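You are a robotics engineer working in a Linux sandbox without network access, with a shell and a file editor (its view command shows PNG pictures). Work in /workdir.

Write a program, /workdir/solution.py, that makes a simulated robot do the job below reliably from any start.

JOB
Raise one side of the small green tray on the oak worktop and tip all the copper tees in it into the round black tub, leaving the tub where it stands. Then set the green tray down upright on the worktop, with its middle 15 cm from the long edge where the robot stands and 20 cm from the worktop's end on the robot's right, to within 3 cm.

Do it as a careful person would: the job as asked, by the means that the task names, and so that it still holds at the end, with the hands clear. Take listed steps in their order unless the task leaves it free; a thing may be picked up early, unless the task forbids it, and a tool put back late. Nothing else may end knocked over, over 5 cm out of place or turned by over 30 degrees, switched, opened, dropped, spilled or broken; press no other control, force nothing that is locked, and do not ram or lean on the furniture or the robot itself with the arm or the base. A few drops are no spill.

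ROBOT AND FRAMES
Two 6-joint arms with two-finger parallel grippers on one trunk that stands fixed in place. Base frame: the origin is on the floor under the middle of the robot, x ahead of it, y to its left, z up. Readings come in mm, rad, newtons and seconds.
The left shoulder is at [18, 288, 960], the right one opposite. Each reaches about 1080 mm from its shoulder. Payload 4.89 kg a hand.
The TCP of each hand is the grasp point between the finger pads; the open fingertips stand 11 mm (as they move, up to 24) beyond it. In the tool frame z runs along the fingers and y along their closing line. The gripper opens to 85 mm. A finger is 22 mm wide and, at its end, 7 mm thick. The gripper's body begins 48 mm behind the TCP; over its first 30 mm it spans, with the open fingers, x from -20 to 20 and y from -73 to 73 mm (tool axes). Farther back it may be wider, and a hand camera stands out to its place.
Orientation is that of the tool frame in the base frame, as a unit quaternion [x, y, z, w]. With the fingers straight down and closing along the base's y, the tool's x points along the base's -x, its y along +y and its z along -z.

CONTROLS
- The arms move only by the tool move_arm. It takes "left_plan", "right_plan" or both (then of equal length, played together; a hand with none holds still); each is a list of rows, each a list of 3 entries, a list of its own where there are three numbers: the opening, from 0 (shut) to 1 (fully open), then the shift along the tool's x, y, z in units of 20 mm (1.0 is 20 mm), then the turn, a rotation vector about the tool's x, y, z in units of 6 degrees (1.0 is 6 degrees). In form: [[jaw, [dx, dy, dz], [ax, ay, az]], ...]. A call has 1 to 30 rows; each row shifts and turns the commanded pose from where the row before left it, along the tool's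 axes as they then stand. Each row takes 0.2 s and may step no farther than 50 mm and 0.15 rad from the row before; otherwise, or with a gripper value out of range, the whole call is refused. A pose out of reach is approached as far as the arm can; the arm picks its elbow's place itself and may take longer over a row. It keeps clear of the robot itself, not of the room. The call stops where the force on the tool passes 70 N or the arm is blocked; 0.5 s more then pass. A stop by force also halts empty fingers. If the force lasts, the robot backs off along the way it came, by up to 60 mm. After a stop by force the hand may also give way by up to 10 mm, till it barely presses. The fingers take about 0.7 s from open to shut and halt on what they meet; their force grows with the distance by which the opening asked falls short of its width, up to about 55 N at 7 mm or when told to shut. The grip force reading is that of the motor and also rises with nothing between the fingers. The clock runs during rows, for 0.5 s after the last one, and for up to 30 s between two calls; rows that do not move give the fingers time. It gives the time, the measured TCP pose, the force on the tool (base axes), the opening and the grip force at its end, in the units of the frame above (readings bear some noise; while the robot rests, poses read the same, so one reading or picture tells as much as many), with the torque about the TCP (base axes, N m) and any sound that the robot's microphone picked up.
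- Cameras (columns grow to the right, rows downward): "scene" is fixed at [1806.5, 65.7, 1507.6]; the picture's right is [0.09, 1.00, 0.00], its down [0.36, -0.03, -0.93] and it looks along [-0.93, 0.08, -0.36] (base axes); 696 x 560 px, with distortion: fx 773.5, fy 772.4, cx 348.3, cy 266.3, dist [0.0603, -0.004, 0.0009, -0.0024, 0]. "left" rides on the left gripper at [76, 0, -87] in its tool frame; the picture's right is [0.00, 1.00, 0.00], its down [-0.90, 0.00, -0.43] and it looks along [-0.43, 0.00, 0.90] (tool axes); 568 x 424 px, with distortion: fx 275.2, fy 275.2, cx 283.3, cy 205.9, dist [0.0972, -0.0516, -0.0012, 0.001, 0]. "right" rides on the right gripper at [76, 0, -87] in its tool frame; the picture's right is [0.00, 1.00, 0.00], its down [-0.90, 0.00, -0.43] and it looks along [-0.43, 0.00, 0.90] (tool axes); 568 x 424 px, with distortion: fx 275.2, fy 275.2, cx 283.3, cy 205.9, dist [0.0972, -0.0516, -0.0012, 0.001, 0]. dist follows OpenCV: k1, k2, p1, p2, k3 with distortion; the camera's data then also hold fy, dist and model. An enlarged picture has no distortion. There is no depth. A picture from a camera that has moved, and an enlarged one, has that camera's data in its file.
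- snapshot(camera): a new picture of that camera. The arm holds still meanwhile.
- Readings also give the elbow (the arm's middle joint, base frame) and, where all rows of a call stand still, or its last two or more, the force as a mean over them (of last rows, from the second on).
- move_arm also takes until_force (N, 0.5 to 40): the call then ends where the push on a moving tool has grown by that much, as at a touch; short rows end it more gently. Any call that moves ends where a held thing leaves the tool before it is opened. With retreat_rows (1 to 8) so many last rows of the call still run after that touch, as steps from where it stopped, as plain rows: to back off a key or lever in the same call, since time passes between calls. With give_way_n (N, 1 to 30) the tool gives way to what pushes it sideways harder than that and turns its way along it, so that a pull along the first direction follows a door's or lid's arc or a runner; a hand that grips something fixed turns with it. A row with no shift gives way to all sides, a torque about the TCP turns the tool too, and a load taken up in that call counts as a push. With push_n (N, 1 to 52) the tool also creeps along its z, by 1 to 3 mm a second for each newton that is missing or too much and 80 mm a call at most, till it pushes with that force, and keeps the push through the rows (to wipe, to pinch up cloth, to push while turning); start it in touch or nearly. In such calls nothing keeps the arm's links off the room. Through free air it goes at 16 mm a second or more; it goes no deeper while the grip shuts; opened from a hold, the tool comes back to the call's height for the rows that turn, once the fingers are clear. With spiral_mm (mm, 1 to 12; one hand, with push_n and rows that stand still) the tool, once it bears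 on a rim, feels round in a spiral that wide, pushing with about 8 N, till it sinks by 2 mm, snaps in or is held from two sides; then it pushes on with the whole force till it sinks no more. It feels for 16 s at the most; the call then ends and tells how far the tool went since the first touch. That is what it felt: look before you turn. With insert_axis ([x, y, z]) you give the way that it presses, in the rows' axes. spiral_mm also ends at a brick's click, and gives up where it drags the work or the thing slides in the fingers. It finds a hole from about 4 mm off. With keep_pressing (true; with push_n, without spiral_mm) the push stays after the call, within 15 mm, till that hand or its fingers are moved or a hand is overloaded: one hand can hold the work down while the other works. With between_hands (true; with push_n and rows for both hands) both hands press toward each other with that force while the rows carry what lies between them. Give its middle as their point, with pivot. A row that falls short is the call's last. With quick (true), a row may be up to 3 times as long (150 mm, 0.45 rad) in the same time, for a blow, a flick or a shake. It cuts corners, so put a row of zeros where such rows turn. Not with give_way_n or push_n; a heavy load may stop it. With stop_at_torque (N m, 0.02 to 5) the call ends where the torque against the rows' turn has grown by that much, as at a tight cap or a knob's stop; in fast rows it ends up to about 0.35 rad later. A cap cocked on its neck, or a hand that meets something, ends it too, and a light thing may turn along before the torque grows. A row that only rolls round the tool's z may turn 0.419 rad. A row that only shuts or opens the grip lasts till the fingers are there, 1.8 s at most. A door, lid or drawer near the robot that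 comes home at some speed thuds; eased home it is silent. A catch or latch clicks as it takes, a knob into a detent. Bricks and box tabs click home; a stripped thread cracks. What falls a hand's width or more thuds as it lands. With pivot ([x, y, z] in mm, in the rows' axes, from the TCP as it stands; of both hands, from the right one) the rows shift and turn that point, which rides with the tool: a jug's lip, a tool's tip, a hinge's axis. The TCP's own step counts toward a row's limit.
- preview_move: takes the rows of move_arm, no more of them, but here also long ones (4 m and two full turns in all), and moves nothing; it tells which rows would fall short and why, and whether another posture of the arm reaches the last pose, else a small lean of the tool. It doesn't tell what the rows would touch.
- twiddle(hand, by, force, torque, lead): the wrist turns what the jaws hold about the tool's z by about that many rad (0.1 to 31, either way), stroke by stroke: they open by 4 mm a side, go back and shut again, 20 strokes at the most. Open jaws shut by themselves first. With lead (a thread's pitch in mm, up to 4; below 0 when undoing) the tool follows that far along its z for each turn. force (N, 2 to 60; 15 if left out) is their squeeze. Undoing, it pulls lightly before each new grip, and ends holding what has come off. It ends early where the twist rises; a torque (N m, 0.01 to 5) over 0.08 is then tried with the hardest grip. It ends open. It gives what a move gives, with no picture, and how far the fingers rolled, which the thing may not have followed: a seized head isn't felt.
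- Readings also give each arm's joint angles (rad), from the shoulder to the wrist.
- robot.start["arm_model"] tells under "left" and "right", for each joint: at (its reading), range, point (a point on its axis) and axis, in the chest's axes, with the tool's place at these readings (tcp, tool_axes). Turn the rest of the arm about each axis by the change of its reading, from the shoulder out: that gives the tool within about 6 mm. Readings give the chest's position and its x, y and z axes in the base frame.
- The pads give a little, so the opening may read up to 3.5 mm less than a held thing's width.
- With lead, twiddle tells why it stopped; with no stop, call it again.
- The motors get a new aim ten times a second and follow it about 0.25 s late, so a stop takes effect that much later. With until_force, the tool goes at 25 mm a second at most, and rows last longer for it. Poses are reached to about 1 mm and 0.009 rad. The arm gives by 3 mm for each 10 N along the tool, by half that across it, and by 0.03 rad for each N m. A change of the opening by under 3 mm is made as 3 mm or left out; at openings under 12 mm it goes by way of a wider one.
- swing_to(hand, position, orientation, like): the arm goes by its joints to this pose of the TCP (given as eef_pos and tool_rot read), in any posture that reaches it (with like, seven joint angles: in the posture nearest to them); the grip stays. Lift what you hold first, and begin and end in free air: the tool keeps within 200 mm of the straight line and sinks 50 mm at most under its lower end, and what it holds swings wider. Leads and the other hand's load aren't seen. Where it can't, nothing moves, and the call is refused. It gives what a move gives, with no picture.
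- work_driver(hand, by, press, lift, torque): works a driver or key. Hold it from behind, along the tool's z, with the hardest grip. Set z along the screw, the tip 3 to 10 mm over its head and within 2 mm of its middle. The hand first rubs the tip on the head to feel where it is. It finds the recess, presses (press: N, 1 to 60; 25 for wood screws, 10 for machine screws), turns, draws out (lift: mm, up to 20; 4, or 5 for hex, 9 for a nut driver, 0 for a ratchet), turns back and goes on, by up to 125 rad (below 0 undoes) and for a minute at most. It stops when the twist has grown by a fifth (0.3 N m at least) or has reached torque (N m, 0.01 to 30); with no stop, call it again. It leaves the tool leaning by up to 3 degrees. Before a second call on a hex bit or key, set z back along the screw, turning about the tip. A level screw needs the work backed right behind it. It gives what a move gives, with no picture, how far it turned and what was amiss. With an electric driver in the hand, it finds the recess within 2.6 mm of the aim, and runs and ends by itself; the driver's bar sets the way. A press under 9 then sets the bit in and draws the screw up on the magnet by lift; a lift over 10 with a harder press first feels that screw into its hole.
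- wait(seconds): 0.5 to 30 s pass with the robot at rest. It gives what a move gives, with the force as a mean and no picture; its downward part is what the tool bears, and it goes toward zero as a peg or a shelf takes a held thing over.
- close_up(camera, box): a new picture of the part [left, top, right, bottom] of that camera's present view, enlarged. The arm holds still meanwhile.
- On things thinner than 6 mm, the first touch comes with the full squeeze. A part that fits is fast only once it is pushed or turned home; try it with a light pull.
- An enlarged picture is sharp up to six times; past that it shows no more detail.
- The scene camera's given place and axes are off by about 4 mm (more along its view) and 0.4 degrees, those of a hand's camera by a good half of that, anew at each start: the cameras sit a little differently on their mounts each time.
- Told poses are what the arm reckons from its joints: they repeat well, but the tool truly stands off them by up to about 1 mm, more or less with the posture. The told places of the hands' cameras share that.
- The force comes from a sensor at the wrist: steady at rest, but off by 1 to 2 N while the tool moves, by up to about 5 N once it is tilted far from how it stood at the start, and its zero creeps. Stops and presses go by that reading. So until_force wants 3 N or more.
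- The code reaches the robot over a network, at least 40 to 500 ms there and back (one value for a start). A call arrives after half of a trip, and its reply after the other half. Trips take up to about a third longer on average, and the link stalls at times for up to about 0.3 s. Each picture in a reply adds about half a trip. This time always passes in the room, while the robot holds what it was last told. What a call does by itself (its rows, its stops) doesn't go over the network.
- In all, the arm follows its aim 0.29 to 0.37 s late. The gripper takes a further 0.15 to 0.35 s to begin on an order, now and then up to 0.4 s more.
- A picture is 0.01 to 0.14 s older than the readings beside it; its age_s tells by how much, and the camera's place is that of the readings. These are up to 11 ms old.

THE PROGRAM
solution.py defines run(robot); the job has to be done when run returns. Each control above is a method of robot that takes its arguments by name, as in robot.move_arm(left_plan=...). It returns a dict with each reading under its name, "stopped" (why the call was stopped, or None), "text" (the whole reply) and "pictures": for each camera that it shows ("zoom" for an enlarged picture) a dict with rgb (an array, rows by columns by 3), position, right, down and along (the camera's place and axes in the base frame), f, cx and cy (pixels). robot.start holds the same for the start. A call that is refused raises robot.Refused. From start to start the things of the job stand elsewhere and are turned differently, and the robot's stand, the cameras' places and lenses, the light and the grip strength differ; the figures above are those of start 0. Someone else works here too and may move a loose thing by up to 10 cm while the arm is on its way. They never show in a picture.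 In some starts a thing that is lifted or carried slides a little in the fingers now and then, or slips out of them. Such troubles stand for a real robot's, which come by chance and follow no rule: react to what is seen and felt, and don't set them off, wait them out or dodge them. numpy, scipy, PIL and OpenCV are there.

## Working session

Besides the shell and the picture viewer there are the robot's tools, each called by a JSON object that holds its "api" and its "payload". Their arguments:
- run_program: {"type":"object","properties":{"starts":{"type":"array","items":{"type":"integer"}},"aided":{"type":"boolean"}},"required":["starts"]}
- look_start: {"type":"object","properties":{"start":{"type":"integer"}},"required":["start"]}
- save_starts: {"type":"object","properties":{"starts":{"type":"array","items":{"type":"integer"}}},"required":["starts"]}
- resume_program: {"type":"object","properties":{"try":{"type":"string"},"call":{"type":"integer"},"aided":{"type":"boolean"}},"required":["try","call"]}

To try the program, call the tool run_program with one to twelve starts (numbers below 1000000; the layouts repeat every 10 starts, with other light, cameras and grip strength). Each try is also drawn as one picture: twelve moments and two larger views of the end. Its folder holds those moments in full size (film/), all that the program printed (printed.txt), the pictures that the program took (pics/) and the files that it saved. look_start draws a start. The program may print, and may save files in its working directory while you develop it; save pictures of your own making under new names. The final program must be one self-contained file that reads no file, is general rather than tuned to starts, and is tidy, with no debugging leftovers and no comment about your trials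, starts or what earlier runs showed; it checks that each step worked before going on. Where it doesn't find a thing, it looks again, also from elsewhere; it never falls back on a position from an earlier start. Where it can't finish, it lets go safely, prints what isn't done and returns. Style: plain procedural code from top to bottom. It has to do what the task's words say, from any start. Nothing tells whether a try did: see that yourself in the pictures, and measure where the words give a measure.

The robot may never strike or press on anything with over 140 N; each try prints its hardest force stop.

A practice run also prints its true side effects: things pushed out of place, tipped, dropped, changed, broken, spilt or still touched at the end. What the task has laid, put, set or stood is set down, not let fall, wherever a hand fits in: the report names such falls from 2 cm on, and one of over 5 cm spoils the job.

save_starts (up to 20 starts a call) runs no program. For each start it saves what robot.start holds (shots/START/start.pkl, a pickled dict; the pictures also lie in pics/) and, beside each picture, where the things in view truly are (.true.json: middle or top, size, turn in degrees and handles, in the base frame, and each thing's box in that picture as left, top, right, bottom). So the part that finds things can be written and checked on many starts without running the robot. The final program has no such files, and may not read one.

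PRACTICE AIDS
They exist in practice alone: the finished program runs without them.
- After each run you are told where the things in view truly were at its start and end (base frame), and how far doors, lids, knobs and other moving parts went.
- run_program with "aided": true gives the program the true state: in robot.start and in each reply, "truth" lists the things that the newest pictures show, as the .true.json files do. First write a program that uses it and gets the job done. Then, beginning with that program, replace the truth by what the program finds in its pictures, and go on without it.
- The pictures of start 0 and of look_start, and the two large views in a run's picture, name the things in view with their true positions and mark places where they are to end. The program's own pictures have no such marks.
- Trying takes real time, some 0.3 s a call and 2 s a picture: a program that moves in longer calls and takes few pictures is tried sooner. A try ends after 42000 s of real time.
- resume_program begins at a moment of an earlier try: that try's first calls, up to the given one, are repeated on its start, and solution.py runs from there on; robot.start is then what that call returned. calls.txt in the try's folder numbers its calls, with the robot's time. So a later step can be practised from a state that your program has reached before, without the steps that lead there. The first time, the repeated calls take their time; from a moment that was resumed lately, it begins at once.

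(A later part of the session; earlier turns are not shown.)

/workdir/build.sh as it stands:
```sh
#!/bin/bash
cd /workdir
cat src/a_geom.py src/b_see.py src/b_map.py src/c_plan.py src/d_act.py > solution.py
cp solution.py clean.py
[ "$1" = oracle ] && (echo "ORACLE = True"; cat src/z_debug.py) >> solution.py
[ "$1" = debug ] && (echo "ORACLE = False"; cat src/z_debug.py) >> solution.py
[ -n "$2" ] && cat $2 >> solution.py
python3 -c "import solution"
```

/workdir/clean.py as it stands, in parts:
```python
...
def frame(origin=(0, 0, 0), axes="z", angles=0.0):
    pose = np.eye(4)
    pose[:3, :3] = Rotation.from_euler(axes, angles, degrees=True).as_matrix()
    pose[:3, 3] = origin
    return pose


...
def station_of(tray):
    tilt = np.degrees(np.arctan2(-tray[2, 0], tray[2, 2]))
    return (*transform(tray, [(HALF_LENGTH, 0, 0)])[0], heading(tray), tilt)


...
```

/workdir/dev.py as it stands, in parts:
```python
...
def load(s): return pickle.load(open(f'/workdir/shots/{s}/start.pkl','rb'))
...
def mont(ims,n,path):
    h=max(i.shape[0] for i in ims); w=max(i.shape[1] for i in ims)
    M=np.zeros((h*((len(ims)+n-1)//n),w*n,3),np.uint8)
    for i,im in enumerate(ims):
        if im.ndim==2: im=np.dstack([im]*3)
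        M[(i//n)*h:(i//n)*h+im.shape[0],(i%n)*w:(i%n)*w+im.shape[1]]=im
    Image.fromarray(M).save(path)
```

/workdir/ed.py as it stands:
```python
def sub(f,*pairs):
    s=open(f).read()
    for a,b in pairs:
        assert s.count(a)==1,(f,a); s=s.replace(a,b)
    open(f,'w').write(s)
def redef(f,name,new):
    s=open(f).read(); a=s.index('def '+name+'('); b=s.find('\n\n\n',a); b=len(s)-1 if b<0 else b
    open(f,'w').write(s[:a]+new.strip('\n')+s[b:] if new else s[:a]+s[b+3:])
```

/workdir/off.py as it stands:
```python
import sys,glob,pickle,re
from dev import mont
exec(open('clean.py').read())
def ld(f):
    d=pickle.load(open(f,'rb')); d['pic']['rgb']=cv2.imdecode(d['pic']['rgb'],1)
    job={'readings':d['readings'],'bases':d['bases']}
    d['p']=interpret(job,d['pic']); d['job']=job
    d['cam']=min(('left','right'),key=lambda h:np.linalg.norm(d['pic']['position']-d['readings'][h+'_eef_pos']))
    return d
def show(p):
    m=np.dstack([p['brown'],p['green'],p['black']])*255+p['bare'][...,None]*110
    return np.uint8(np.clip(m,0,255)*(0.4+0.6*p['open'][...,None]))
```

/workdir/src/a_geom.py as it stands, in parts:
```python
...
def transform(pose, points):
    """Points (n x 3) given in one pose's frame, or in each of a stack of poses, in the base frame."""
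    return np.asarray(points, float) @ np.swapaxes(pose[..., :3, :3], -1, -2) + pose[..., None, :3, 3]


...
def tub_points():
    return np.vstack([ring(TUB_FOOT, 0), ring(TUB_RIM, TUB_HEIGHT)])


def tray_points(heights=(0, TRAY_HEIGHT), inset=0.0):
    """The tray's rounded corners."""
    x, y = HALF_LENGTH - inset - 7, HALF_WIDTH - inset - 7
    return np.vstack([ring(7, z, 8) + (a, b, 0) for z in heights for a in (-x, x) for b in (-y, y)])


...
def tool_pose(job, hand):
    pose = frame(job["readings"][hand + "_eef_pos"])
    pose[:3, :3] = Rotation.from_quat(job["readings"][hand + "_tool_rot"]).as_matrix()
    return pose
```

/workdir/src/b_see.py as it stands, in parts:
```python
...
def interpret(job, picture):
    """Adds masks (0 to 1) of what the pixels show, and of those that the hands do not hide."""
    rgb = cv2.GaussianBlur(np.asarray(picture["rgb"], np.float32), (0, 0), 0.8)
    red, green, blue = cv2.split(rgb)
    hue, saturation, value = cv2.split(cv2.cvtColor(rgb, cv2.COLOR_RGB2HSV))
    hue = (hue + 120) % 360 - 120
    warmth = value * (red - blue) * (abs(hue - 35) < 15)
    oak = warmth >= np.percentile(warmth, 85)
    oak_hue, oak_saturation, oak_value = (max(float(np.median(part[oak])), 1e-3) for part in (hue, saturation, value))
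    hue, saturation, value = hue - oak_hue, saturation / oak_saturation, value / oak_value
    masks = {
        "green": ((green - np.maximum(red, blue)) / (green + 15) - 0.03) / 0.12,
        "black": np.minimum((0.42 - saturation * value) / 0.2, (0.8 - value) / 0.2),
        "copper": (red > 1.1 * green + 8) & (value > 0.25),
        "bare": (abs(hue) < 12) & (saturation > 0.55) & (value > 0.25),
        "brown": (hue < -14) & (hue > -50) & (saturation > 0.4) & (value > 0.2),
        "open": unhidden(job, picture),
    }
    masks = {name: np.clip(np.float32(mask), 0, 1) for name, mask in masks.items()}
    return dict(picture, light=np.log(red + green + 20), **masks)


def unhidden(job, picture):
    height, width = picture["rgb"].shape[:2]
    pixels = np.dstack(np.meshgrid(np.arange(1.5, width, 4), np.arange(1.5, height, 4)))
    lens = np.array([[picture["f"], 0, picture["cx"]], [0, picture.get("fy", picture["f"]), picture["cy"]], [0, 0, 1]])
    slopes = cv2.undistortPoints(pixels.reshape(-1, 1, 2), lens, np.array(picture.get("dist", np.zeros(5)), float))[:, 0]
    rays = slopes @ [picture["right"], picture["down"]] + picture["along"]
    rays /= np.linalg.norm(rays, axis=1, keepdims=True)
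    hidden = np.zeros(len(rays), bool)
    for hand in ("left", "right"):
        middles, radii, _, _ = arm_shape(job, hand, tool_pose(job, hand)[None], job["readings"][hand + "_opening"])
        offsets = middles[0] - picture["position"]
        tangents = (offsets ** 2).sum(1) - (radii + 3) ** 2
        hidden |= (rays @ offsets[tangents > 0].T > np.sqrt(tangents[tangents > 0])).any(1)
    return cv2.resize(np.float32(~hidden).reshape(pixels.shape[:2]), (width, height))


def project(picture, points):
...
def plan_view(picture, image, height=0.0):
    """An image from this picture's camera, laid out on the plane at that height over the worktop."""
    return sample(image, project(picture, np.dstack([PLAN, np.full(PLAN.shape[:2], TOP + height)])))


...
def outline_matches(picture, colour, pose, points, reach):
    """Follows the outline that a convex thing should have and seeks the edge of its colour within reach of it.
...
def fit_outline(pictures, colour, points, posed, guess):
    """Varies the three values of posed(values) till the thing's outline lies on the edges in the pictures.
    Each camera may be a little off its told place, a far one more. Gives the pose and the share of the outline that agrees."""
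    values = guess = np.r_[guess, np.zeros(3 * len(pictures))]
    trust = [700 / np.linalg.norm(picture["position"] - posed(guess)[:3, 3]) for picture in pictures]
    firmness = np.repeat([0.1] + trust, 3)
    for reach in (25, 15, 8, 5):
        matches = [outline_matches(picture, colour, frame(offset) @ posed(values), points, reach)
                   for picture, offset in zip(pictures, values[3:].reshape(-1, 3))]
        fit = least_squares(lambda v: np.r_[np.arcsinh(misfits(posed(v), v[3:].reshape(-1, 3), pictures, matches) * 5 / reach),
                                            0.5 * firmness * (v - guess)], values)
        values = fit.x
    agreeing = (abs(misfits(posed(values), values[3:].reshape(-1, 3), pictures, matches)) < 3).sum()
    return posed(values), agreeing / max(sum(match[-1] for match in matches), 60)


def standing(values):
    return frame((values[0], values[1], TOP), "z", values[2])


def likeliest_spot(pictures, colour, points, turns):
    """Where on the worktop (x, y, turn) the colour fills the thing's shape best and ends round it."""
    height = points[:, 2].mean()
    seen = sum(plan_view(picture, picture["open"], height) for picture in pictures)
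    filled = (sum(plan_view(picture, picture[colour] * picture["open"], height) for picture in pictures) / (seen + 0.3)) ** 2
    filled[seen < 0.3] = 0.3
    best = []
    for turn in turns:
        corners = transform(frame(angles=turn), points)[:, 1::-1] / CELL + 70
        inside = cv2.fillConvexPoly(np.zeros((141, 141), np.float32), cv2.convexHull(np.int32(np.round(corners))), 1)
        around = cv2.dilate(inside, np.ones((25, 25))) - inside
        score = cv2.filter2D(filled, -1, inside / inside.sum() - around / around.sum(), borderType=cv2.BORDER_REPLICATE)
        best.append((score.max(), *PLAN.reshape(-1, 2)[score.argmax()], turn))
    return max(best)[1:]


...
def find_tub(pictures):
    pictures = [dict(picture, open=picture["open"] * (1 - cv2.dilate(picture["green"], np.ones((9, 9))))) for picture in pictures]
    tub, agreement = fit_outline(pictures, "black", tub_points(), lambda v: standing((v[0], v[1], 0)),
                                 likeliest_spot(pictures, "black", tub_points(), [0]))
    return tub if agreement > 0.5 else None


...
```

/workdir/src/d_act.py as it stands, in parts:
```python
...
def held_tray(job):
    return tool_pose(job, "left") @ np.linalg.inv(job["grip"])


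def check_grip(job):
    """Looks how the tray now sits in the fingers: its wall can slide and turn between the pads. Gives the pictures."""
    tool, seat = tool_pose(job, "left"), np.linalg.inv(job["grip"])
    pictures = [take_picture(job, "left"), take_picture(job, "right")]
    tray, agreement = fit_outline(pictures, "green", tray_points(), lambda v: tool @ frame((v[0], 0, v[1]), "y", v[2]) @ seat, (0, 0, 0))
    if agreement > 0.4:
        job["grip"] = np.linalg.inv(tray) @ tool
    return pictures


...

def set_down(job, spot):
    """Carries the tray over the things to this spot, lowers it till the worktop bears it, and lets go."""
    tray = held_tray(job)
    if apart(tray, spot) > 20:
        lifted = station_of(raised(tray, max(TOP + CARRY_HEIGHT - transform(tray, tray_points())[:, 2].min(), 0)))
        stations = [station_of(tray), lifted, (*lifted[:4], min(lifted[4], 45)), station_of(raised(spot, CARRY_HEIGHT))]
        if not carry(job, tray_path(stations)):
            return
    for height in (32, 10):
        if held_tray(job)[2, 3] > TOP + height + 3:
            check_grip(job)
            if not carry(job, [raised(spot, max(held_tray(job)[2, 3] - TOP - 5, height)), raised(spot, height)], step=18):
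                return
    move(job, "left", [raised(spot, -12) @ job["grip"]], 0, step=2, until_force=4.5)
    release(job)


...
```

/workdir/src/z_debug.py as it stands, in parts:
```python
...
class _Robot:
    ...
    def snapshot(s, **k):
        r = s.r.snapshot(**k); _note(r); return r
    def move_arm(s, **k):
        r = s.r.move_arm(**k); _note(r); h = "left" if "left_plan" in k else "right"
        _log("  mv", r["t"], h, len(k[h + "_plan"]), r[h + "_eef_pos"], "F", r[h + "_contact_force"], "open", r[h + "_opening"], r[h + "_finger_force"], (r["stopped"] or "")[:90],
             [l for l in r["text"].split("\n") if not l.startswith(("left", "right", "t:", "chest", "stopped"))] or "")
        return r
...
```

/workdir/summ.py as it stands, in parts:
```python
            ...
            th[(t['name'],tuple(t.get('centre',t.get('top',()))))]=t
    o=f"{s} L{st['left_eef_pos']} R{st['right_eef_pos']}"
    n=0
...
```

```bash
cd /workdir && grep -n "44.1\|37.1" runs/007_start16/calls.txt; grep -n " 65.7\|58.7" runs/007_start31/calls.txt; cat > solution.py <<'E'
import numpy as np, cv2
from PIL import Image
def run(robot):
    ims=[]
    def look():
        for c in ("left","right"): ims.append(robot.snapshot(camera=c)["pictures"][c]["rgb"])
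    print(robot.start["left_eef_pos"],robot.start["left_tool_rot"],robot.start["left_joint angles"],robot.start["left_contact_force"])
    look()
    for k in range(2):
        r=robot.move_arm(left_plan=[[0,[-0.15,0,0],[0,-0.2,0]]]*5); print(r["left_eef_pos"],r["left_tool_rot"],r["stopped"],r["left_contact_force"])
        look()
    Image.fromarray(np.vstack([np.hstack(ims[0::2]),np.hstack(ims[1::2])])).save("m.png")
E
```

```text
19:19 37.1 s move_arm
20:20 44.1 s move_arm
31:31 58.7 s move_arm
32:32 65.7 s move_arm
```

{"api": "resume_program", "payload": {"try": "007_start16", "call": 20, "aided": true}}

```text
start 16: the program ran to its end; ended at 52 s after 8 calls; force stops 0; side effects: tee tray tipped; tee tray is still touched; picture: runs/008_start16/film.png
truly, at the start (base frame, mm): tees tray middle [656.0, 250.0, 860.0], turned 90.0 degrees; mixing tub middle [593.0, 12.0, 878.0], turned -82.0 degrees; copper tee middle [615.0, 214.0, 852.0], turned 86.0 degrees; copper tee middle [653.0, 217.0, 852.0], turned 90.0 degrees; copper tee middle [617.0, 268.0, 852.0], turned 91.0 degrees; copper tee middle [656.0, 271.0, 852.0], turned 90.0 degrees; oak worktop top [780.0, 150.0, 840.0], turned 90.0 degrees
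truly, at the end (base frame, mm): tees tray middle [573.0, 12.0, 1011.0], turned 180.0 degrees; mixing tub middle [587.0, 13.0, 878.0], turned -82.0 degrees; copper tee middle [591.0, 61.0, 853.0], turned -46.0 degrees; copper tee middle [583.0, 13.0, 860.0], turned 174.0 degrees; copper tee middle [531.0, 31.0, 853.0], turned -106.0 degrees; copper tee middle [555.0, -34.0, 853.0], turned -43.0 degrees; oak worktop top [780.0, 150.0, 840.0], turned 90.0 degrees; fresh sealant cartridge middle [816.0, -54.0, 864.0], turned 90.0 degrees; try square middle [677.0, -340.0, 846.0], turned 90.0 degrees; loaded sealant cartridge middle [936.0, -4.0, 868.0], turned 90.0 degrees; sealant gun middle [991.0, -143.0, 866.0], turned 90.0 degrees; hand extractor switch middle [864.0, 260.0, 914.0], turned to -0.0 degrees (shut 0.0, open 40.0)
truly, parts that move: hand extractor switch turns from 0 (shut) to 40 (open) degrees: -0 at the start, -0 to -0 on the way, -0 at the end; seam puller knob turns from 0 (shut) to 360 (open) degrees: 0 at the start, 0 to 0 on the way, 0 at the end; sealant gun trigger turns from 0 (shut) to 22 (open) degrees: -0 at the start, -0 to -0 on the way, -0 at the end
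[566.0, -51.6, 969.3] [-0.001, 0.764, -0.002, 0.645] [0.805, 0.808, 0.0, 1.817, 3.955, 2.358, 0.176] [-3.4, -1.2, -1.8]
[568.1, -51.2, 984.4] [0.0, 0.728, -0.001, 0.686] None [-3.9, -1.5, -1.1]
[568.0, -51.0, 999.1] [0.001, 0.693, -0.001, 0.721] None [-3.8, -1.1, -0.8]
```

View /workdir/runs/008_start16/m.png

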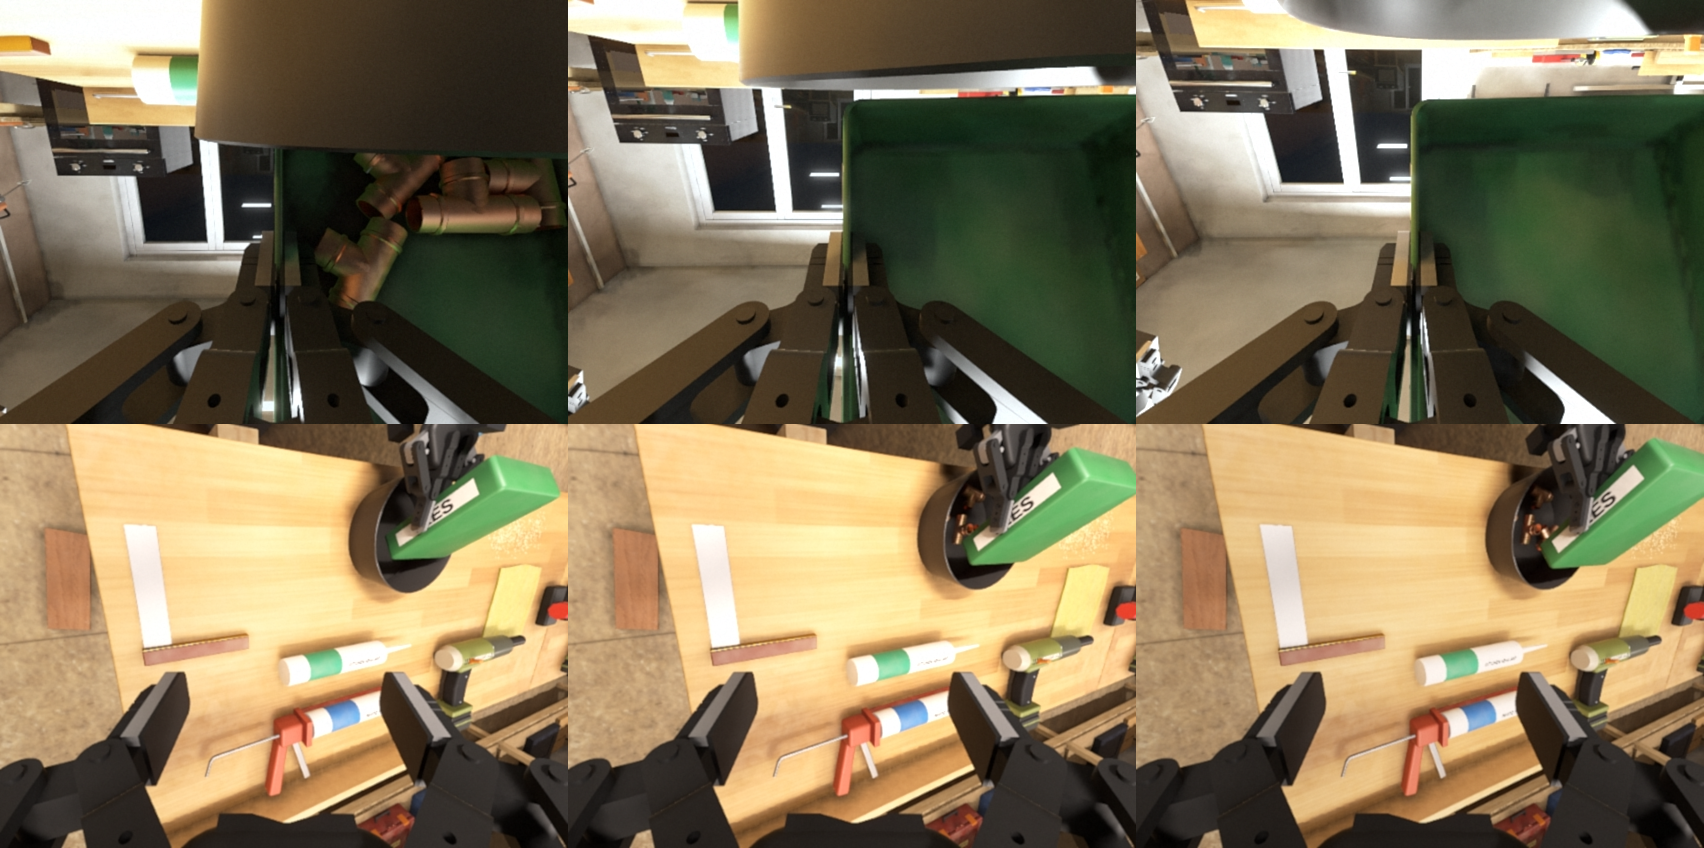

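```bash
cd /workdir && cat > v1.py <<'E'
from off import *
ims=[]
for s,ns in ((34,(9,10)),(16,(6,7)),(16,(8,9))):
    ds=[ld(f'runs/007_start{s}/p{n:02d}.pkl') for n in ns]
    ims+=[d['pic']['rgb'] for d in ds]+[show(d['p']) for d in ds]
mont([cv2.resize(i,None,fx=.7,fy=.7,interpolation=cv2.INTER_AREA) for i in ims],4,'/tmp/v.png')
E
python3 v1.py
```

```text
(no output)
```

View /tmp/v.png

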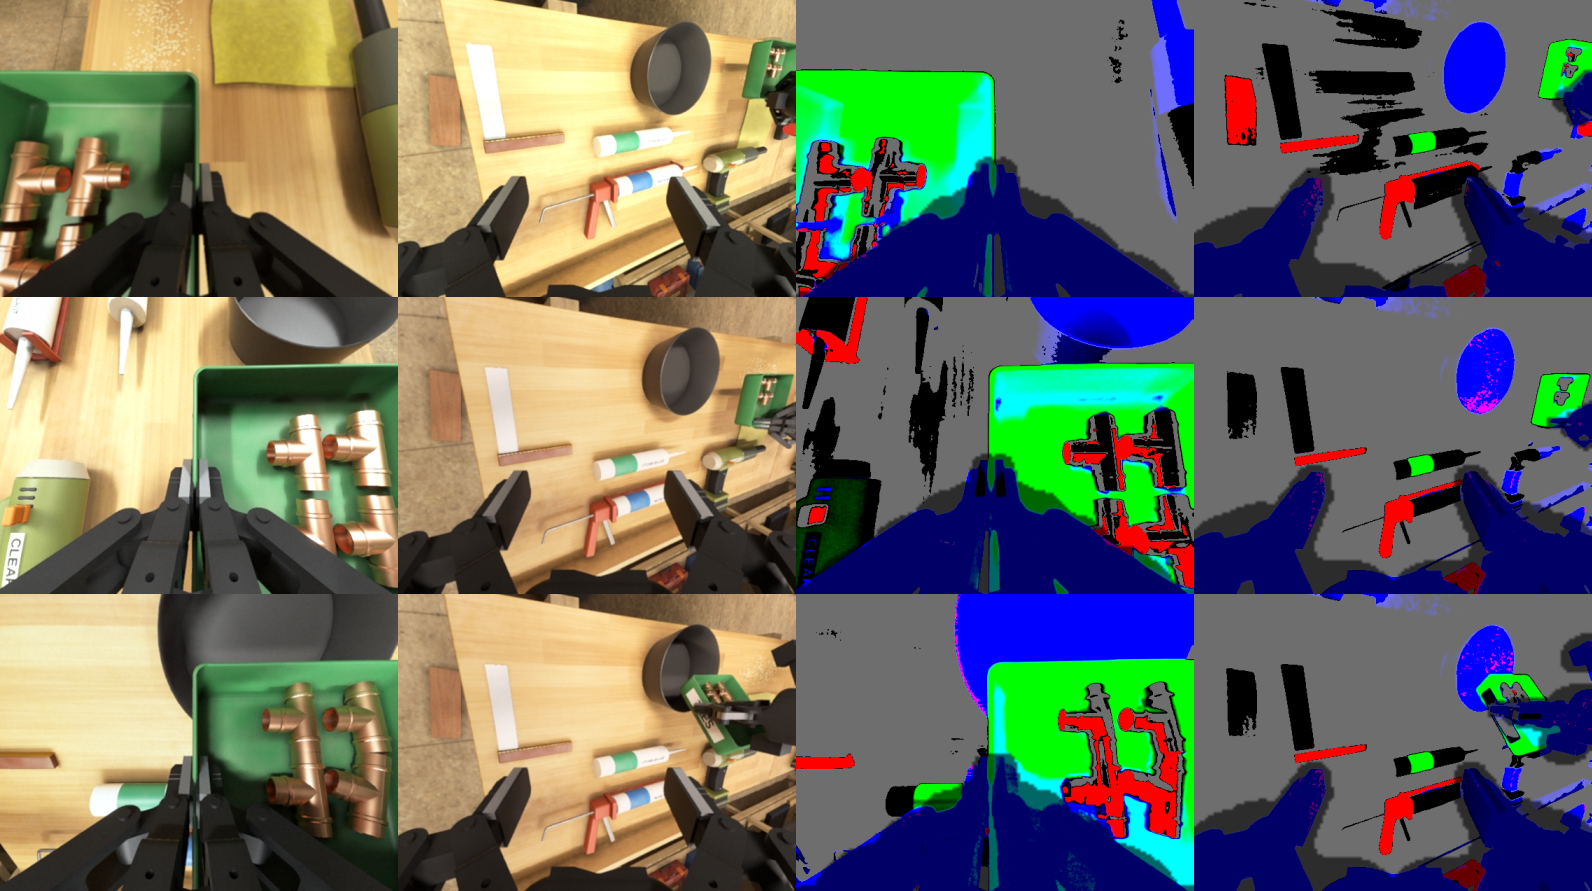

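```bash
cd /workdir && cat > /tmp/e1.py <<'E'
import sys; sys.path.insert(0,'/workdir')
from ed import *
sub('src/b_see.py',
('''        "copper": (red > 1.1 * green + 8) & (value > 0.25),
        "bare": (abs(hue) < 12) & (saturation > 0.55) & (value > 0.25),
''','''        "copper": (red > 0.95 * green) & (red > 1.15 * blue + 8) & (value > 0.25),
        "bare": (abs(hue) < 12) & (saturation > 0.55) & (value > 0.25) | glaring_oak,
'''),
('''    masks = {
''','''    glaring_oak = (red > 235) & (hue > -12) & (green > blue + 30)
    masks = {
'''),
('for reach in (25, 15, 8, 5)','for reach in (30, 20, 12, 8, 5)'),
('''    height = points[:, 2].mean()
    seen = sum(plan_view(picture, picture["open"], height) for picture in pictures)
    filled = (sum(plan_view(picture, picture[colour] * picture["open"], height) for picture in pictures) / (seen + 0.3)) ** 2
    filled[seen < 0.3] = 0.3
''','''    votes = [[plan_view(picture, (picture[colour] - 0.5) * picture["open"], height) for height in (0, points[:, 2].max())]
             for picture in pictures]
    filled = np.min(votes, axis=1).sum(0).clip(-0.3, 0.5)
'''))
E
python3 /tmp/e1.py && ./build.sh && sed -i 's/^from off import \*/exec(open("off.py").read())/' t_off.py && time (for r in runs/007_start* runs/006_start*; do python3 t_off.py st $r & done; wait)
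```

```text
32 C 4,0,-0.1 | Y 0,2,0.0 1.00 B 1,2 0.77 | B -0,-0 0.54 | B 1,1 0.55 | B None 0.02 | Y 3,-2,-0.3 0.97 B 0,2 0.76
10 C 0,4,0.0 | Y 2,2,0.2 0.98 B -2,-0 0.63 | B -1,6 0.59 | B -2,2 0.55 | B -2,1 0.61 | Y 3,-3,-0.0 0.84 B -2,-0 0.60
7 C 2,0,0.0 | Y -3,1,0.2 1.00 B -1,1 0.73 | B 1,4 0.59 | B -1,3 0.52 | B -1,2 0.60 | Y 1,-3,-0.5 0.93 B -2,1 0.69
4 C 2,2,-0.0 | Y -0,6,-0.2 1.00 B -1,5 0.78 | Y -0,6,-0.3 1.00 B -1,4 0.77 | B 0,-1 0.59 | B None 0.45 | B 1,4 0.61 | Y 1,1,0.0 0.96 B -1,5 0.73
35 C -2,2,-0.0 | Y 5,-4,-0.5 1.00 B -1,-2 0.76 | B -2,0 0.62 | B -2,-2 0.56 | B None 0.02 | Y 0,-4,-0.1 0.84 B -1,-2 0.77
34 C 0,2,0.0 | Y -4,1,0.3 1.00 B -2,0 0.74 | Y -4,0,0.3 1.00 B -2,-0 0.75 | B -2,-2 0.58 | B -3,2 0.51 | B -3,2 0.52 | Y -3,0,0.7 1.00 B -2,0 0.76 | Y 1,-2,-0.1 0.94 B -2,-0 0.73
30 C 2,4,0.0 | Y 4,-0,0.3 0.99 B 2,0 0.63 | B 1,6 0.60 | B 0,-2 0.51 | Y 4,1,0.6 0.99 B 1,1 0.62 | B None 0.46 | B 1,0 0.57 | B 1,-0 0.60 | Y 4,-1,0.1 0.86 B 2,-0 0.59
16 C -0,0,-0.0 | Y -2,-2,0.3 1.00 B -2,-0 0.72 | B None 0.50 | B None 0.47 | B -4,-2 0.51 | Y -3,-2,0.3 0.99 B -3,-0 0.72 | Y -2,-2,0.1 0.99 B -2,0 0.72 | B -2,1 0.57 | B None 0.23 | B None 0.20 | Y -1,-1,-0.3 0.97 B -3,-0 0.74
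31 C -2,2,0.1 | Y 2,4,0.2 1.00 B 0,3 0.78 | Y 2,4,0.1 1.00 B 1,3 0.80 | B -4,-1 0.81 | B 1,1 0.66 | B 1,2 0.70 | Y 1,4,-0.0 1.00 B -0,3 0.83 | B -2,1 0.66 | B -1,3 0.63 | B -0,3 0.72 | Y 0,-2,-0.1 0.89 B 0,2 0.85
23 C 1,2,-0.3 | Y 1,2,-0.0 0.88 B -0,1 0.67 | Y 0,2,-0.0 0.90 B -0,1 0.67 | Y 0,2,0.0 0.89 B -0,1 0.67 | Y 1,2,0.0 0.90 B -0,1 0.67 | Y 1,2,0.0 0.89 B 0,1 0.67 | Y 1,2,-0.0 0.89 B -0,1 0.66 | Y 1,2,-0.1 0.88 B -0,1 0.66 | Y 1,2,-0.0 0.88 B -0,1 0.66 | Y 1,2,0.0 0.89 B 0,1 0.66
18 C 2,4,0.0 | Y -0,5,-0.1 1.00 B -1,3 0.75 | Y -1,5,-0.0 1.00 B -1,3 0.74 | B -6,3 0.52 | B None 0.49 | B -1,0 0.61 | Y -0,5,0.1 1.00 B -1,2 0.73 | Y -1,5,0.1 1.00 B -1,3 0.73 | Y -1,5,-0.1 1.00 B -1,3 0.74 | Y -0,4,-0.3 1.00 B -1,2 0.74 | Y -0,5,-0.0 1.00 B -1,3 0.74 | Y -1,5,0.2 1.00 B -1,3 0.74 | Y -1,5,-0.3 1.00 B -1,3 0.73
real	0m28.036s
user	0m47.987s
sys	0m6.300s
```

```bash
cd /workdir && nproc && (for r in runs/007_start* runs/006_start*; do python3 t_off.py g $r & done; wait)
```

```text
2
35 G 2,-5,3/1 0.96 | G -0,-2,36/37 0.93 | G -2,-1,40/40 0.93 | G -2,-0,25/25 0.93 | G -3,-2,-5/0 0.97
4 G 5,-4,2/0 0.96 | G 1,0,34/33 0.98 | G -0,3,40/39 0.91 | G -4,1,-4/1 0.91 | G -2,-1,3/5 0.97
7 G 10,-13,1/1 0.97 | G 2,-1,36/35 0.98 | G 2,-0,39/38 0.81 | G -2,-1,-6/2 0.98 | G 3,-5,7/7 0.98
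10 G 7,-9,2/0 0.97 | G 3,-1,39/37 0.90 | G 5,-4,37/37 0.79 | G -3,1,-6/0 0.92 | G 2,-6,9/10 1.00
32 G -2,-1,-2/0 0.94 | G -6,16,48/34 0.72 | G -5,15,37/22 0.73 | G -2,-2,5/8 0.75 | G -1,-3,-9/6 0.98
23 
34 G 5,-4,2/0 0.98 | G 1,2,36/36 0.99 | G 1,3,40/40 0.94 | G 4,-3,1/0 0.96 | G 7,-8,-1/2 0.90 | G -2,2,-8/5 0.92 | G 0,-0,4/3 0.98
31 G -0,-1,1/0 0.96 | G -2,3,37/36 0.99 | G -2,3,40/40 0.99 | G 1,-3,-2/3 0.98 | G 2,-5,0/1 0.96 | G -6,1,-2/1 0.94 | G -3,2,43/42 0.93 | G -2,1,41/39 0.95 | G -4,-0,-4/3 0.91 | G -5,-2,-2/1 0.93
16 G 1,1,-3/1 0.91 | G 4,2,45/42 0.79 | G 6,2,41/38 0.82 | G 1,0,-5/3 0.92 | G 1,0,0/2 0.91 | G 12,-12,0/0 0.89 | G 7,-3,42/40 0.76 | G 4,1,37/39 0.86 | G 4,2,28/26 0.92 | G -3,1,-10/2 0.94
30 G -4,2,2/1 0.91 | G -4,5,39/38 0.93 | G -4,3,1/2 0.89 | G -5,3,-1/2 0.85 | G -8,6,1/0 0.88 | G -3,16,58/40 0.71 | G -2,2,38/37 0.80 | G -5,3,-3/1 0.97 | G -5,-0,-2/2 0.99
18 G -4,2,-1/0 0.97 | G -1,3,43/41 0.96 | G 0,2,40/38 0.95 | G -4,3,-2/2 0.96 | G -3,1,0/0 0.91 | G -4,3,0/0 1.00 | G -3,2,0/0 0.91 | G -4,2,-1/0 0.97 | G -3,1,1/1 0.91 | G -4,3,-0/0 0.97 | G -3,2,0/0 0.91 | G -4,3,-0/0 0.98 | G -3,2,0/0 0.92 | G -4,3,-0/0 0.97 | G -3,1,-0/1 0.93 | G -4,2,-1/0 0.98 | G -3,1,1/1 0.90 | G -4,2,-1/0 0.97 | G -3,0,0/0 0.91
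```

```bash
cd /workdir && cat > v1.py <<'E'
exec(open("off.py").read())
def draw(p,colour,pose,pts,z=2):
    im=cv2.resize(p['rgb'],None,fx=z,fy=z,interpolation=cv2.INTER_CUBIC)
    px=(project(p,transform(pose,pts))+.5)*z-.5
    cv2.polylines(im,[cv2.convexHull(np.int32(px))],True,(255,0,255),1)
    m=outline_matches(p,colour,pose,pts,8)
    for e in m[2]: cv2.circle(im,tuple(np.int32((e+.5)*z-.5).tolist()),2,(255,0,0),-1)
    return im,px
def crop(im,px,w=560,h=500):
    c=np.clip(px.mean(0),(w/2,h/2),(im.shape[1]-w/2,im.shape[0]-h/2)).astype(int)
    return im[c[1]-h//2:c[1]+h//2,c[0]-w//2:c[0]+w//2]
if __name__=='__main__':
  ims=[]
  for s,n in ((16,2),(16,3),(16,7)):
    d=ld(f'runs/007_start{s}/p{n:02d}.pkl'); t=d['truth']['mixing tub']['centre']
    ims.append(crop(*draw(d['p'],'black',standing((t[0],t[1],0)),tub_points(),2 if n!=7 else 3)))
  for s in (32,):
    D=[ld(f) for f in sorted(glob.glob(f'runs/007_start{s}/p*.pkl'))]
    i=[i for i,d in enumerate(D) if d['who']=='pour' and d['cam']=='right'][1]
    P=[D[i-1]['p'],D[i]['p']]; job=dict(D[i]['job'],grip=D[i]['grip']); it=iter(P); take_picture=lambda j,c:next(it)
    h0=held_tray(job); check_grip(job); h=held_tray(job)
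    ims.append(draw(P[0],'green',h,tray_points(),1)[0]); ims.append(crop(*draw(P[1],'green',h,tray_points(),3))); ims.append(crop(*draw(P[1],'green',h0,tray_points(),3)))
  mont(ims,3,'/tmp/v.png')
E
python3 v1.py
```

```text
(no output)
```

View /tmp/v.png

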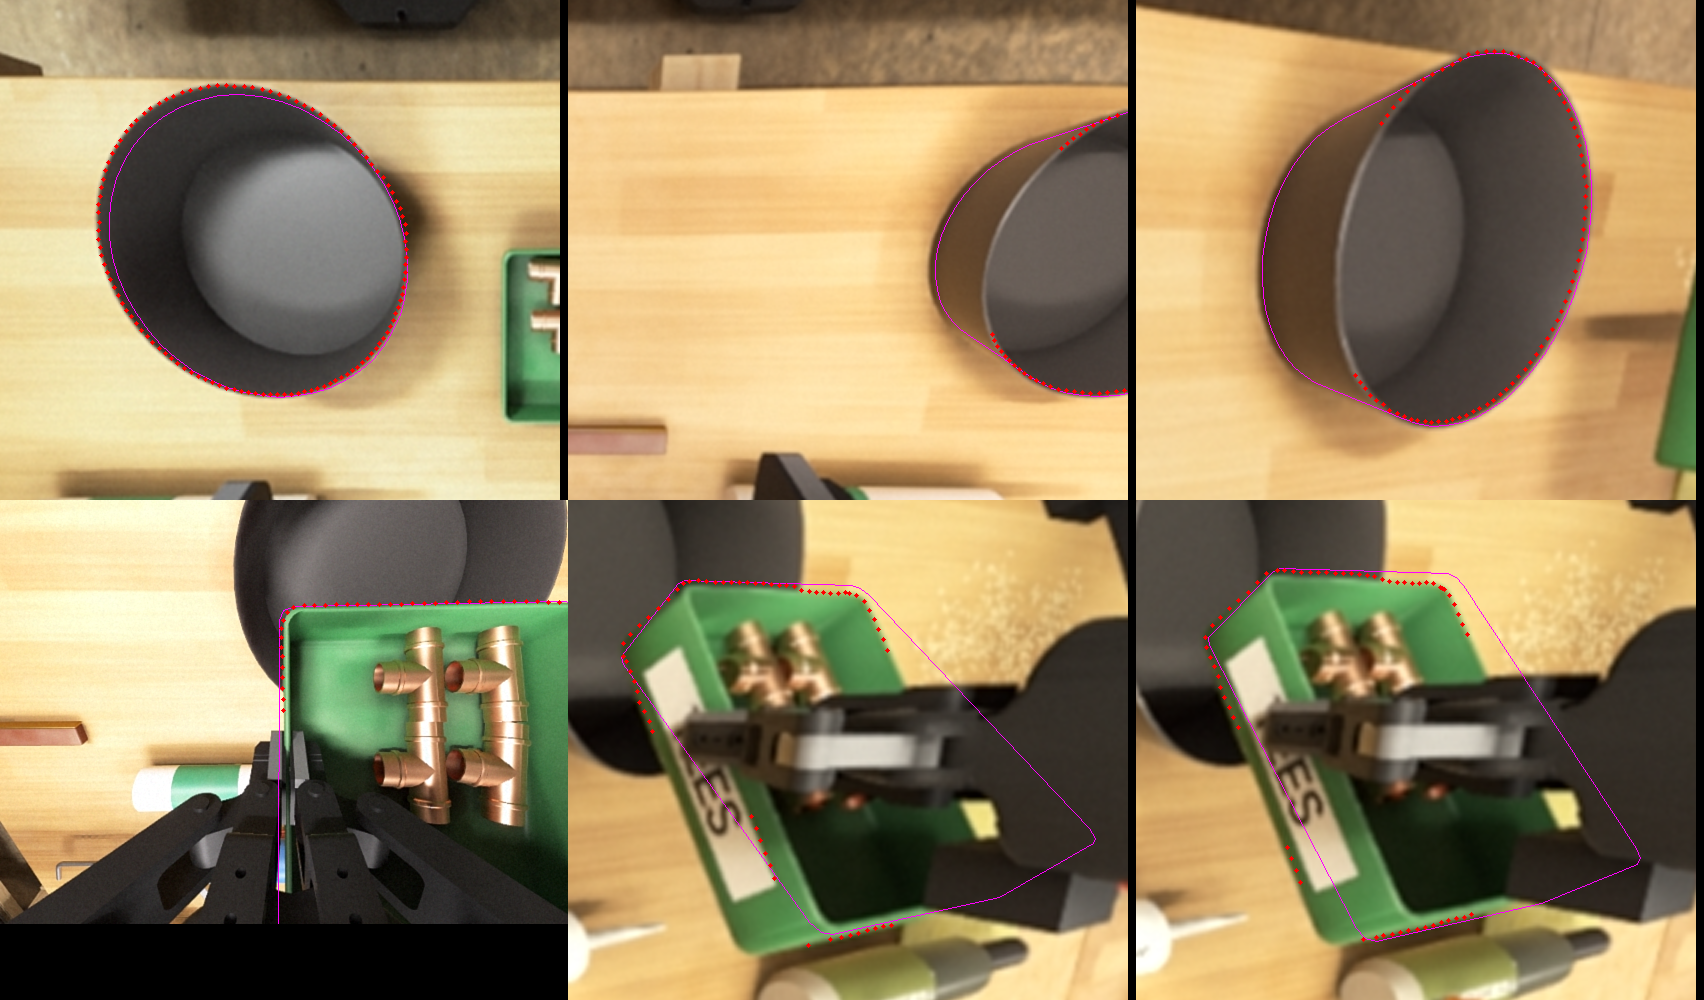

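```bash
cd /workdir && cat > /tmp/e2.py <<'E'
import sys; sys.path.insert(0,'/workdir')
from ed import *
sub('src/b_see.py',
('''        "green": ((green - np.maximum(red, blue)) / (green + 15) - 0.03) / 0.12,
''','''        "green": np.maximum(((green - np.maximum(red, blue)) / (green + 15) - 0.03) / 0.12, 0.5 * label),
'''),
('''    masks = {
''','''    label = (saturation < 0.5) & (value > 0.65) & ~glaring_oak
    masks = {
'''),
('agreement > 0.5 else None','agreement > 0.35 else None'))
sub('src/d_act.py',
('''    tray, agreement = fit_outline(pictures, "green", tray_points(), lambda v: tool @ frame((v[0], 0, v[1]), "y", v[2]) @ seat, (0, 0, 0))
''','''    fits = [fit_outline(pictures, "green", tray_points(), lambda v: tool @ frame((v[0], 0, v[1]), "y", v[2]) @ seat, (0, 0, pitch))
            for pitch in (0, -8, 8)]
    tray, agreement = max(fits, key=lambda fit: fit[1])
'''))
E
python3 /tmp/e2.py && ./build.sh && cat > t_g.py <<'E'
exec(open("off.py").read())
import os
cases=[]
for r in sys.argv[2:]:
    fs=sorted(glob.glob(r+'/p*.pkl')); raw=[pickle.load(open(f,'rb')) for f in fs]; k=0
    for i,d in enumerate(raw):
        if d['who'] in('pour','set_down') and i and raw[i-1]['who']==d['who'] and np.linalg.norm(d['pic']['position']-d['readings']['right_eef_pos'])<150:
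            k+=1
            if k<=9: cases.append((r[-2:],i+1,ld(fs[i-1]),ld(fs[i])))
src=open('clean.py').read()
for var in sys.argv[1].split(';'):
    s=src
    for ab in var.split('|'):
        if ab: a,b=ab.split('=>'); assert a in s; s=s.replace(a,b)
    G={}; exec(s,G); E=[]
    for name,n,l,r in cases:
        job=dict(r['job'],grip=r['grip']); it=iter([l['p'],r['p']]); G['take_picture']=lambda j,c:next(it); G['check_grip'](job); h=G['held_tray'](job); t=r['truth']['tees tray']
        er=h[:3,:3].T@(transform(h,[(0,0,20)])[0]-t['centre']); E.append((er[0],er[2],abs(station_of(h)[4])-t['tilt'],np.linalg.norm(h[:3,3]-r['p']['position'])))
    E=np.array(E); print(var,'\n  rms',np.sqrt((E[:,:3]**2).mean(0)).round(1),'max',abs(E[:,:3]).max(0).round(1),len(E))
    print('  ',[(c[0],c[1],*e.round().astype(int).tolist()) for c,e in zip(cases,E) if np.hypot(e[0],e[1])>8 or abs(e[2])>4.5])
E
R="runs/007_start3[0-5] runs/007_start1[68] runs/006_start*"
(python3 t_g.py ';(0, -8, 8)=>(0,)' $R > /tmp/a.txt & python3 t_g.py '(0, -8, 8)=>(0,)|[0.1] + trust=>[0.4] + trust;(0, -8, 8)=>(0,)|[700 /=>[1500 /' $R > /tmp/b.txt; wait); cat /tmp/a.txt /tmp/b.txt
```

```text
 
  rms [3.9 4.2 2.7] max [12.2 14.8 15.3] 69
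   [('30', 19, -8, 6, 1, 727), ('32', 11, -5, 15, 15, 467), ('32', 14, -4, 11, -6, 174), ('34', 18, 7, -8, -1, 759), ('35', 15, -3, -2, 5, 409), ('16', 25, 12, -12, 0, 739), ('10', 7, 7, -9, 2, 734), ('10', 13, -4, 1, 6, 344), ('t7', 7, 10, -13, 0, 692)]
(0, -8, 8)=>(0,) 
  rms [4.  4.2 2.7] max [12.2 14.7 15.3] 69
   [('30', 19, -8, 6, 1, 727), ('32', 11, -5, 15, 15, 467), ('32', 14, -4, 11, -6, 174), ('34', 18, 7, -8, -1, 759), ('35', 15, -3, -2, 5, 409), ('16', 25, 12, -12, 0, 739), ('10', 7, 7, -9, 2, 734), ('10', 13, -4, 1, 6, 344), ('t7', 7, 10, -13, 0, 692)]
(0, -8, 8)=>(0,)|[0.1] + trust=>[0.4] + trust 
  rms [3.6 3.6 2.7] max [ 9.7 15.1 15.4] 69
   [('30', 19, -7, 5, 1, 726), ('32', 11, -5, 15, 15, 467), ('32', 14, -4, 11, -6, 174), ('34', 18, 6, -6, -1, 757), ('35', 15, -3, -2, 5, 409), ('16', 25, 10, -8, 0, 735), ('16', 27, 8, -3, 2, 413), ('10', 7, 6, -8, 2, 732), ('10', 13, -3, 0, 5, 344), ('t7', 7, 6, -7, 1, 685)]
(0, -8, 8)=>(0,)|[700 /=>[1500 / 
  rms [3.9 4.  3.1] max [ 9.5 15.2 15.7] 69
   [('30', 7, -8, 8, 2, 709), ('30', 11, -8, 8, -1, 713), ('30', 13, -8, 9, -2, 743), ('30', 19, -7, 5, 0, 726), ('31', 10, -6, 7, 1, 714), ('32', 11, -5, 15, 16, 467), ('32', 14, -4, 11, -6, 174), ('35', 15, -3, -1, 6, 409), ('16', 25, 9, -7, 1, 734), ('10', 7, 5, -6, 2, 731), ('10', 13, -5, 4, 8, 342), ('10', 15, -3, 2, -6, 409), ('t7', 13, -3, 1, 5, 341)]
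```

```bash
cd /workdir && grep -v "plan_p" runs/007_start32/log.txt | sed -n '/== pick_up/,$p' | cut -c1-150 | head -34; cat > v2.py <<'E'
exec(open("v1.py").read().split("if __name")[0])
ims=[]
for n in (11,):
    l,r=ld(f'runs/007_start32/p{n-1:02d}.pkl'),ld(f'runs/007_start32/p{n:02d}.pkl')
    job=dict(r['job'],grip=r['grip']); tool=tool_pose(job,'left'); seat=np.linalg.inv(r['grip']); P=[l['p'],r['p']]
    for pitch in (0,-8,8):
        h,a=fit_outline(P,'green',tray_points(),lambda v: tool @ frame((v[0], 0, v[1]), "y", v[2]) @ seat,(0,0,pitch)); print(station_of(h),a)
    ims+= [crop(*draw(P[1],'green',h,tray_points(),3)), crop(cv2.resize(show(P[1]),None,fx=3,fy=3),draw(P[1],'green',h,tray_points(),3)[1])]
    print(r['truth']['tees tray'])
mont(ims,2,'/tmp/v.png')
E
python3 v2.py
```

```text
== pick_up True
   fit green 7 (619.1 222.3 939.0 h-89.7) 0.94
check_grip [ 8.1 64.  31.3] lean 37.9 centre [619.1 223.1 959. ] tilt 2.1 ([620.0, 221.0, 960.0], 90.0, 0)
   fit black 7 (571.8 -15.9 840.0 h-360.0) 0.54
find_tub 7 (571.8 -15.9 840.0 h-360.0) ([572.0, -16.0, 878.0], -128.0, 0)
  mv 27.2 left 19 [636.3, -79.7, 1011.1] F [-0.4, 0.4, -3.7] open 2.4 39.0  
   fit green 9 (659.3 -15.7 997.5 h-180.1) 0.72
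check_grip [ 5.4 64.  26. ] lean 45.9 centre [ 644.5  -15.7 1011. ] tilt 47.8 ([652.0, -16.0, 996.0], 0.0, 34)
   fit black 9 (550.0 31.5 840.0 h-360.0) 0.19
find_tub 9 None ([572.0, -16.0, 878.0], -128.0, 0)
  mv 29.8 left 2 [642.7, -80.4, 1007.2] F [-0.2, -0.1, -3.2] open 2.4 39.1  
  mv 33.5 left 14 [587.9, -79.2, 965.8] F [-0.1, -0.3, -3.2] open 2.4 39.5  
  mv 40.4 left 30 [549.7, -79.9, 966.4] F [1.1, -0.1, -2.3] open 2.4 38.6  ['heard: thud']
  mv 45.0 left 19 [642.4, -80.4, 1013.6] F [-0.6, -0.4, -1.2] open 2.4 38.9  
   fit green 11 (663.2 -16.3 990.8 h-179.7) 0.72
check_grip [ 3.1 64.  30.8] lean 43.1 centre [ 651.1  -16.4 1006.7] tilt 37.3 ([656.0, -16.0, 992.0], 0.0, 22)
   copper 0
== pour True
  mv 49.0 left 23 [685.2, -157.5, 998.9] F [-0.6, 0.5, -1.0] open 2.4 39.8  
   fit green 13 (662.3 -96.5 953.6 h-148.0) 0.75
check_grip [ 8.6 64.  46.2] lean 24.7 centre [660.7 -97.4 973.5] tilt 5.3 ([659.0, -99.0, 975.0], 32.0, 8)
  mv 53.3 left 12 [678.9, -267.2, 918.6] F [-0.3, -0.3, -1.6] open 2.4 39.0  
   fit green 15 (615.4 -259.6 858.2 h-95.0) 0.98
check_grip [11.9 64.  59.2] lean 15.2 centre [ 615.7 -256.4  878. ] tilt 9.5 ([616.0, -257.0, 881.0], 85.0, 6)
  mv 55.6 left 3 [678.7, -270.0, 908.6] F [0.1, 0.0, -1.3] open 2.4 39.4  
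  mv 58.1 left 11 [679.2, -270.8, 898.7] F [0.3, -0.4, -1.8] open 2.4 39.1 stopped in row 9 (left hand): the force on the tool changed by as much as w
  mv 60.0 left 1 [678.6, -270.6, 899.0] F [-0.8, 0.1, -0.5] open 12.8 0.1  
== set_down None
  mv 62.1 left 6 [676.9, -268.7, 1009.7] F [0.1, 0.1, -0.6] open 12.8 0.1  
  mv 63.8 right 4 [610.1, -360.3, 1190.3] F [0.9, 0.2, -0.1] open 85.2 0.0  
  mv 67.1 left 11 [629.8, 160.6, 1188.9] F [-0.5, 0.1, -1.0] open 85.2 0.2  
   fit black 17 (563.4 -11.4 840.0 h-360.0) 0.76
find_tub 17 (563.4 -11.4 840.0 h-360.0) ([563.0, -13.0, 878.0], -127.0, 0)
   fit green 17 (618.9 -256.0 840.0 h-95.3) 0.97
(np.float64(599.5250234944524), np.float64(-16.75163230655571), np.float64(942.3582459641282), np.float64(-179.72133809309022), np.float64(37.310629606431974)) 0.6923076923076923
(np.float64(599.5310949436428), np.float64(-16.751610051395), np.float64(942.363266254483), np.float64(-179.72133897441844), np.float64(37.31264907686617)) 0.7068965517241379
(np.float64(599.5630085668843), np.float64(-16.751623845282385), np.float64(942.3206392647518), np.float64(-179.72136852955464), np.float64(37.3801124069263)) 0.7068965517241379
{'name': 'tees tray', 'centre': [656.0, -16.0, 992.0], 'size': [160.0, 130.0, 40.0], 'yaw': 0.0, 'tilt': 22, 'foot_top_z': [944.0, 1041.0]}
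```

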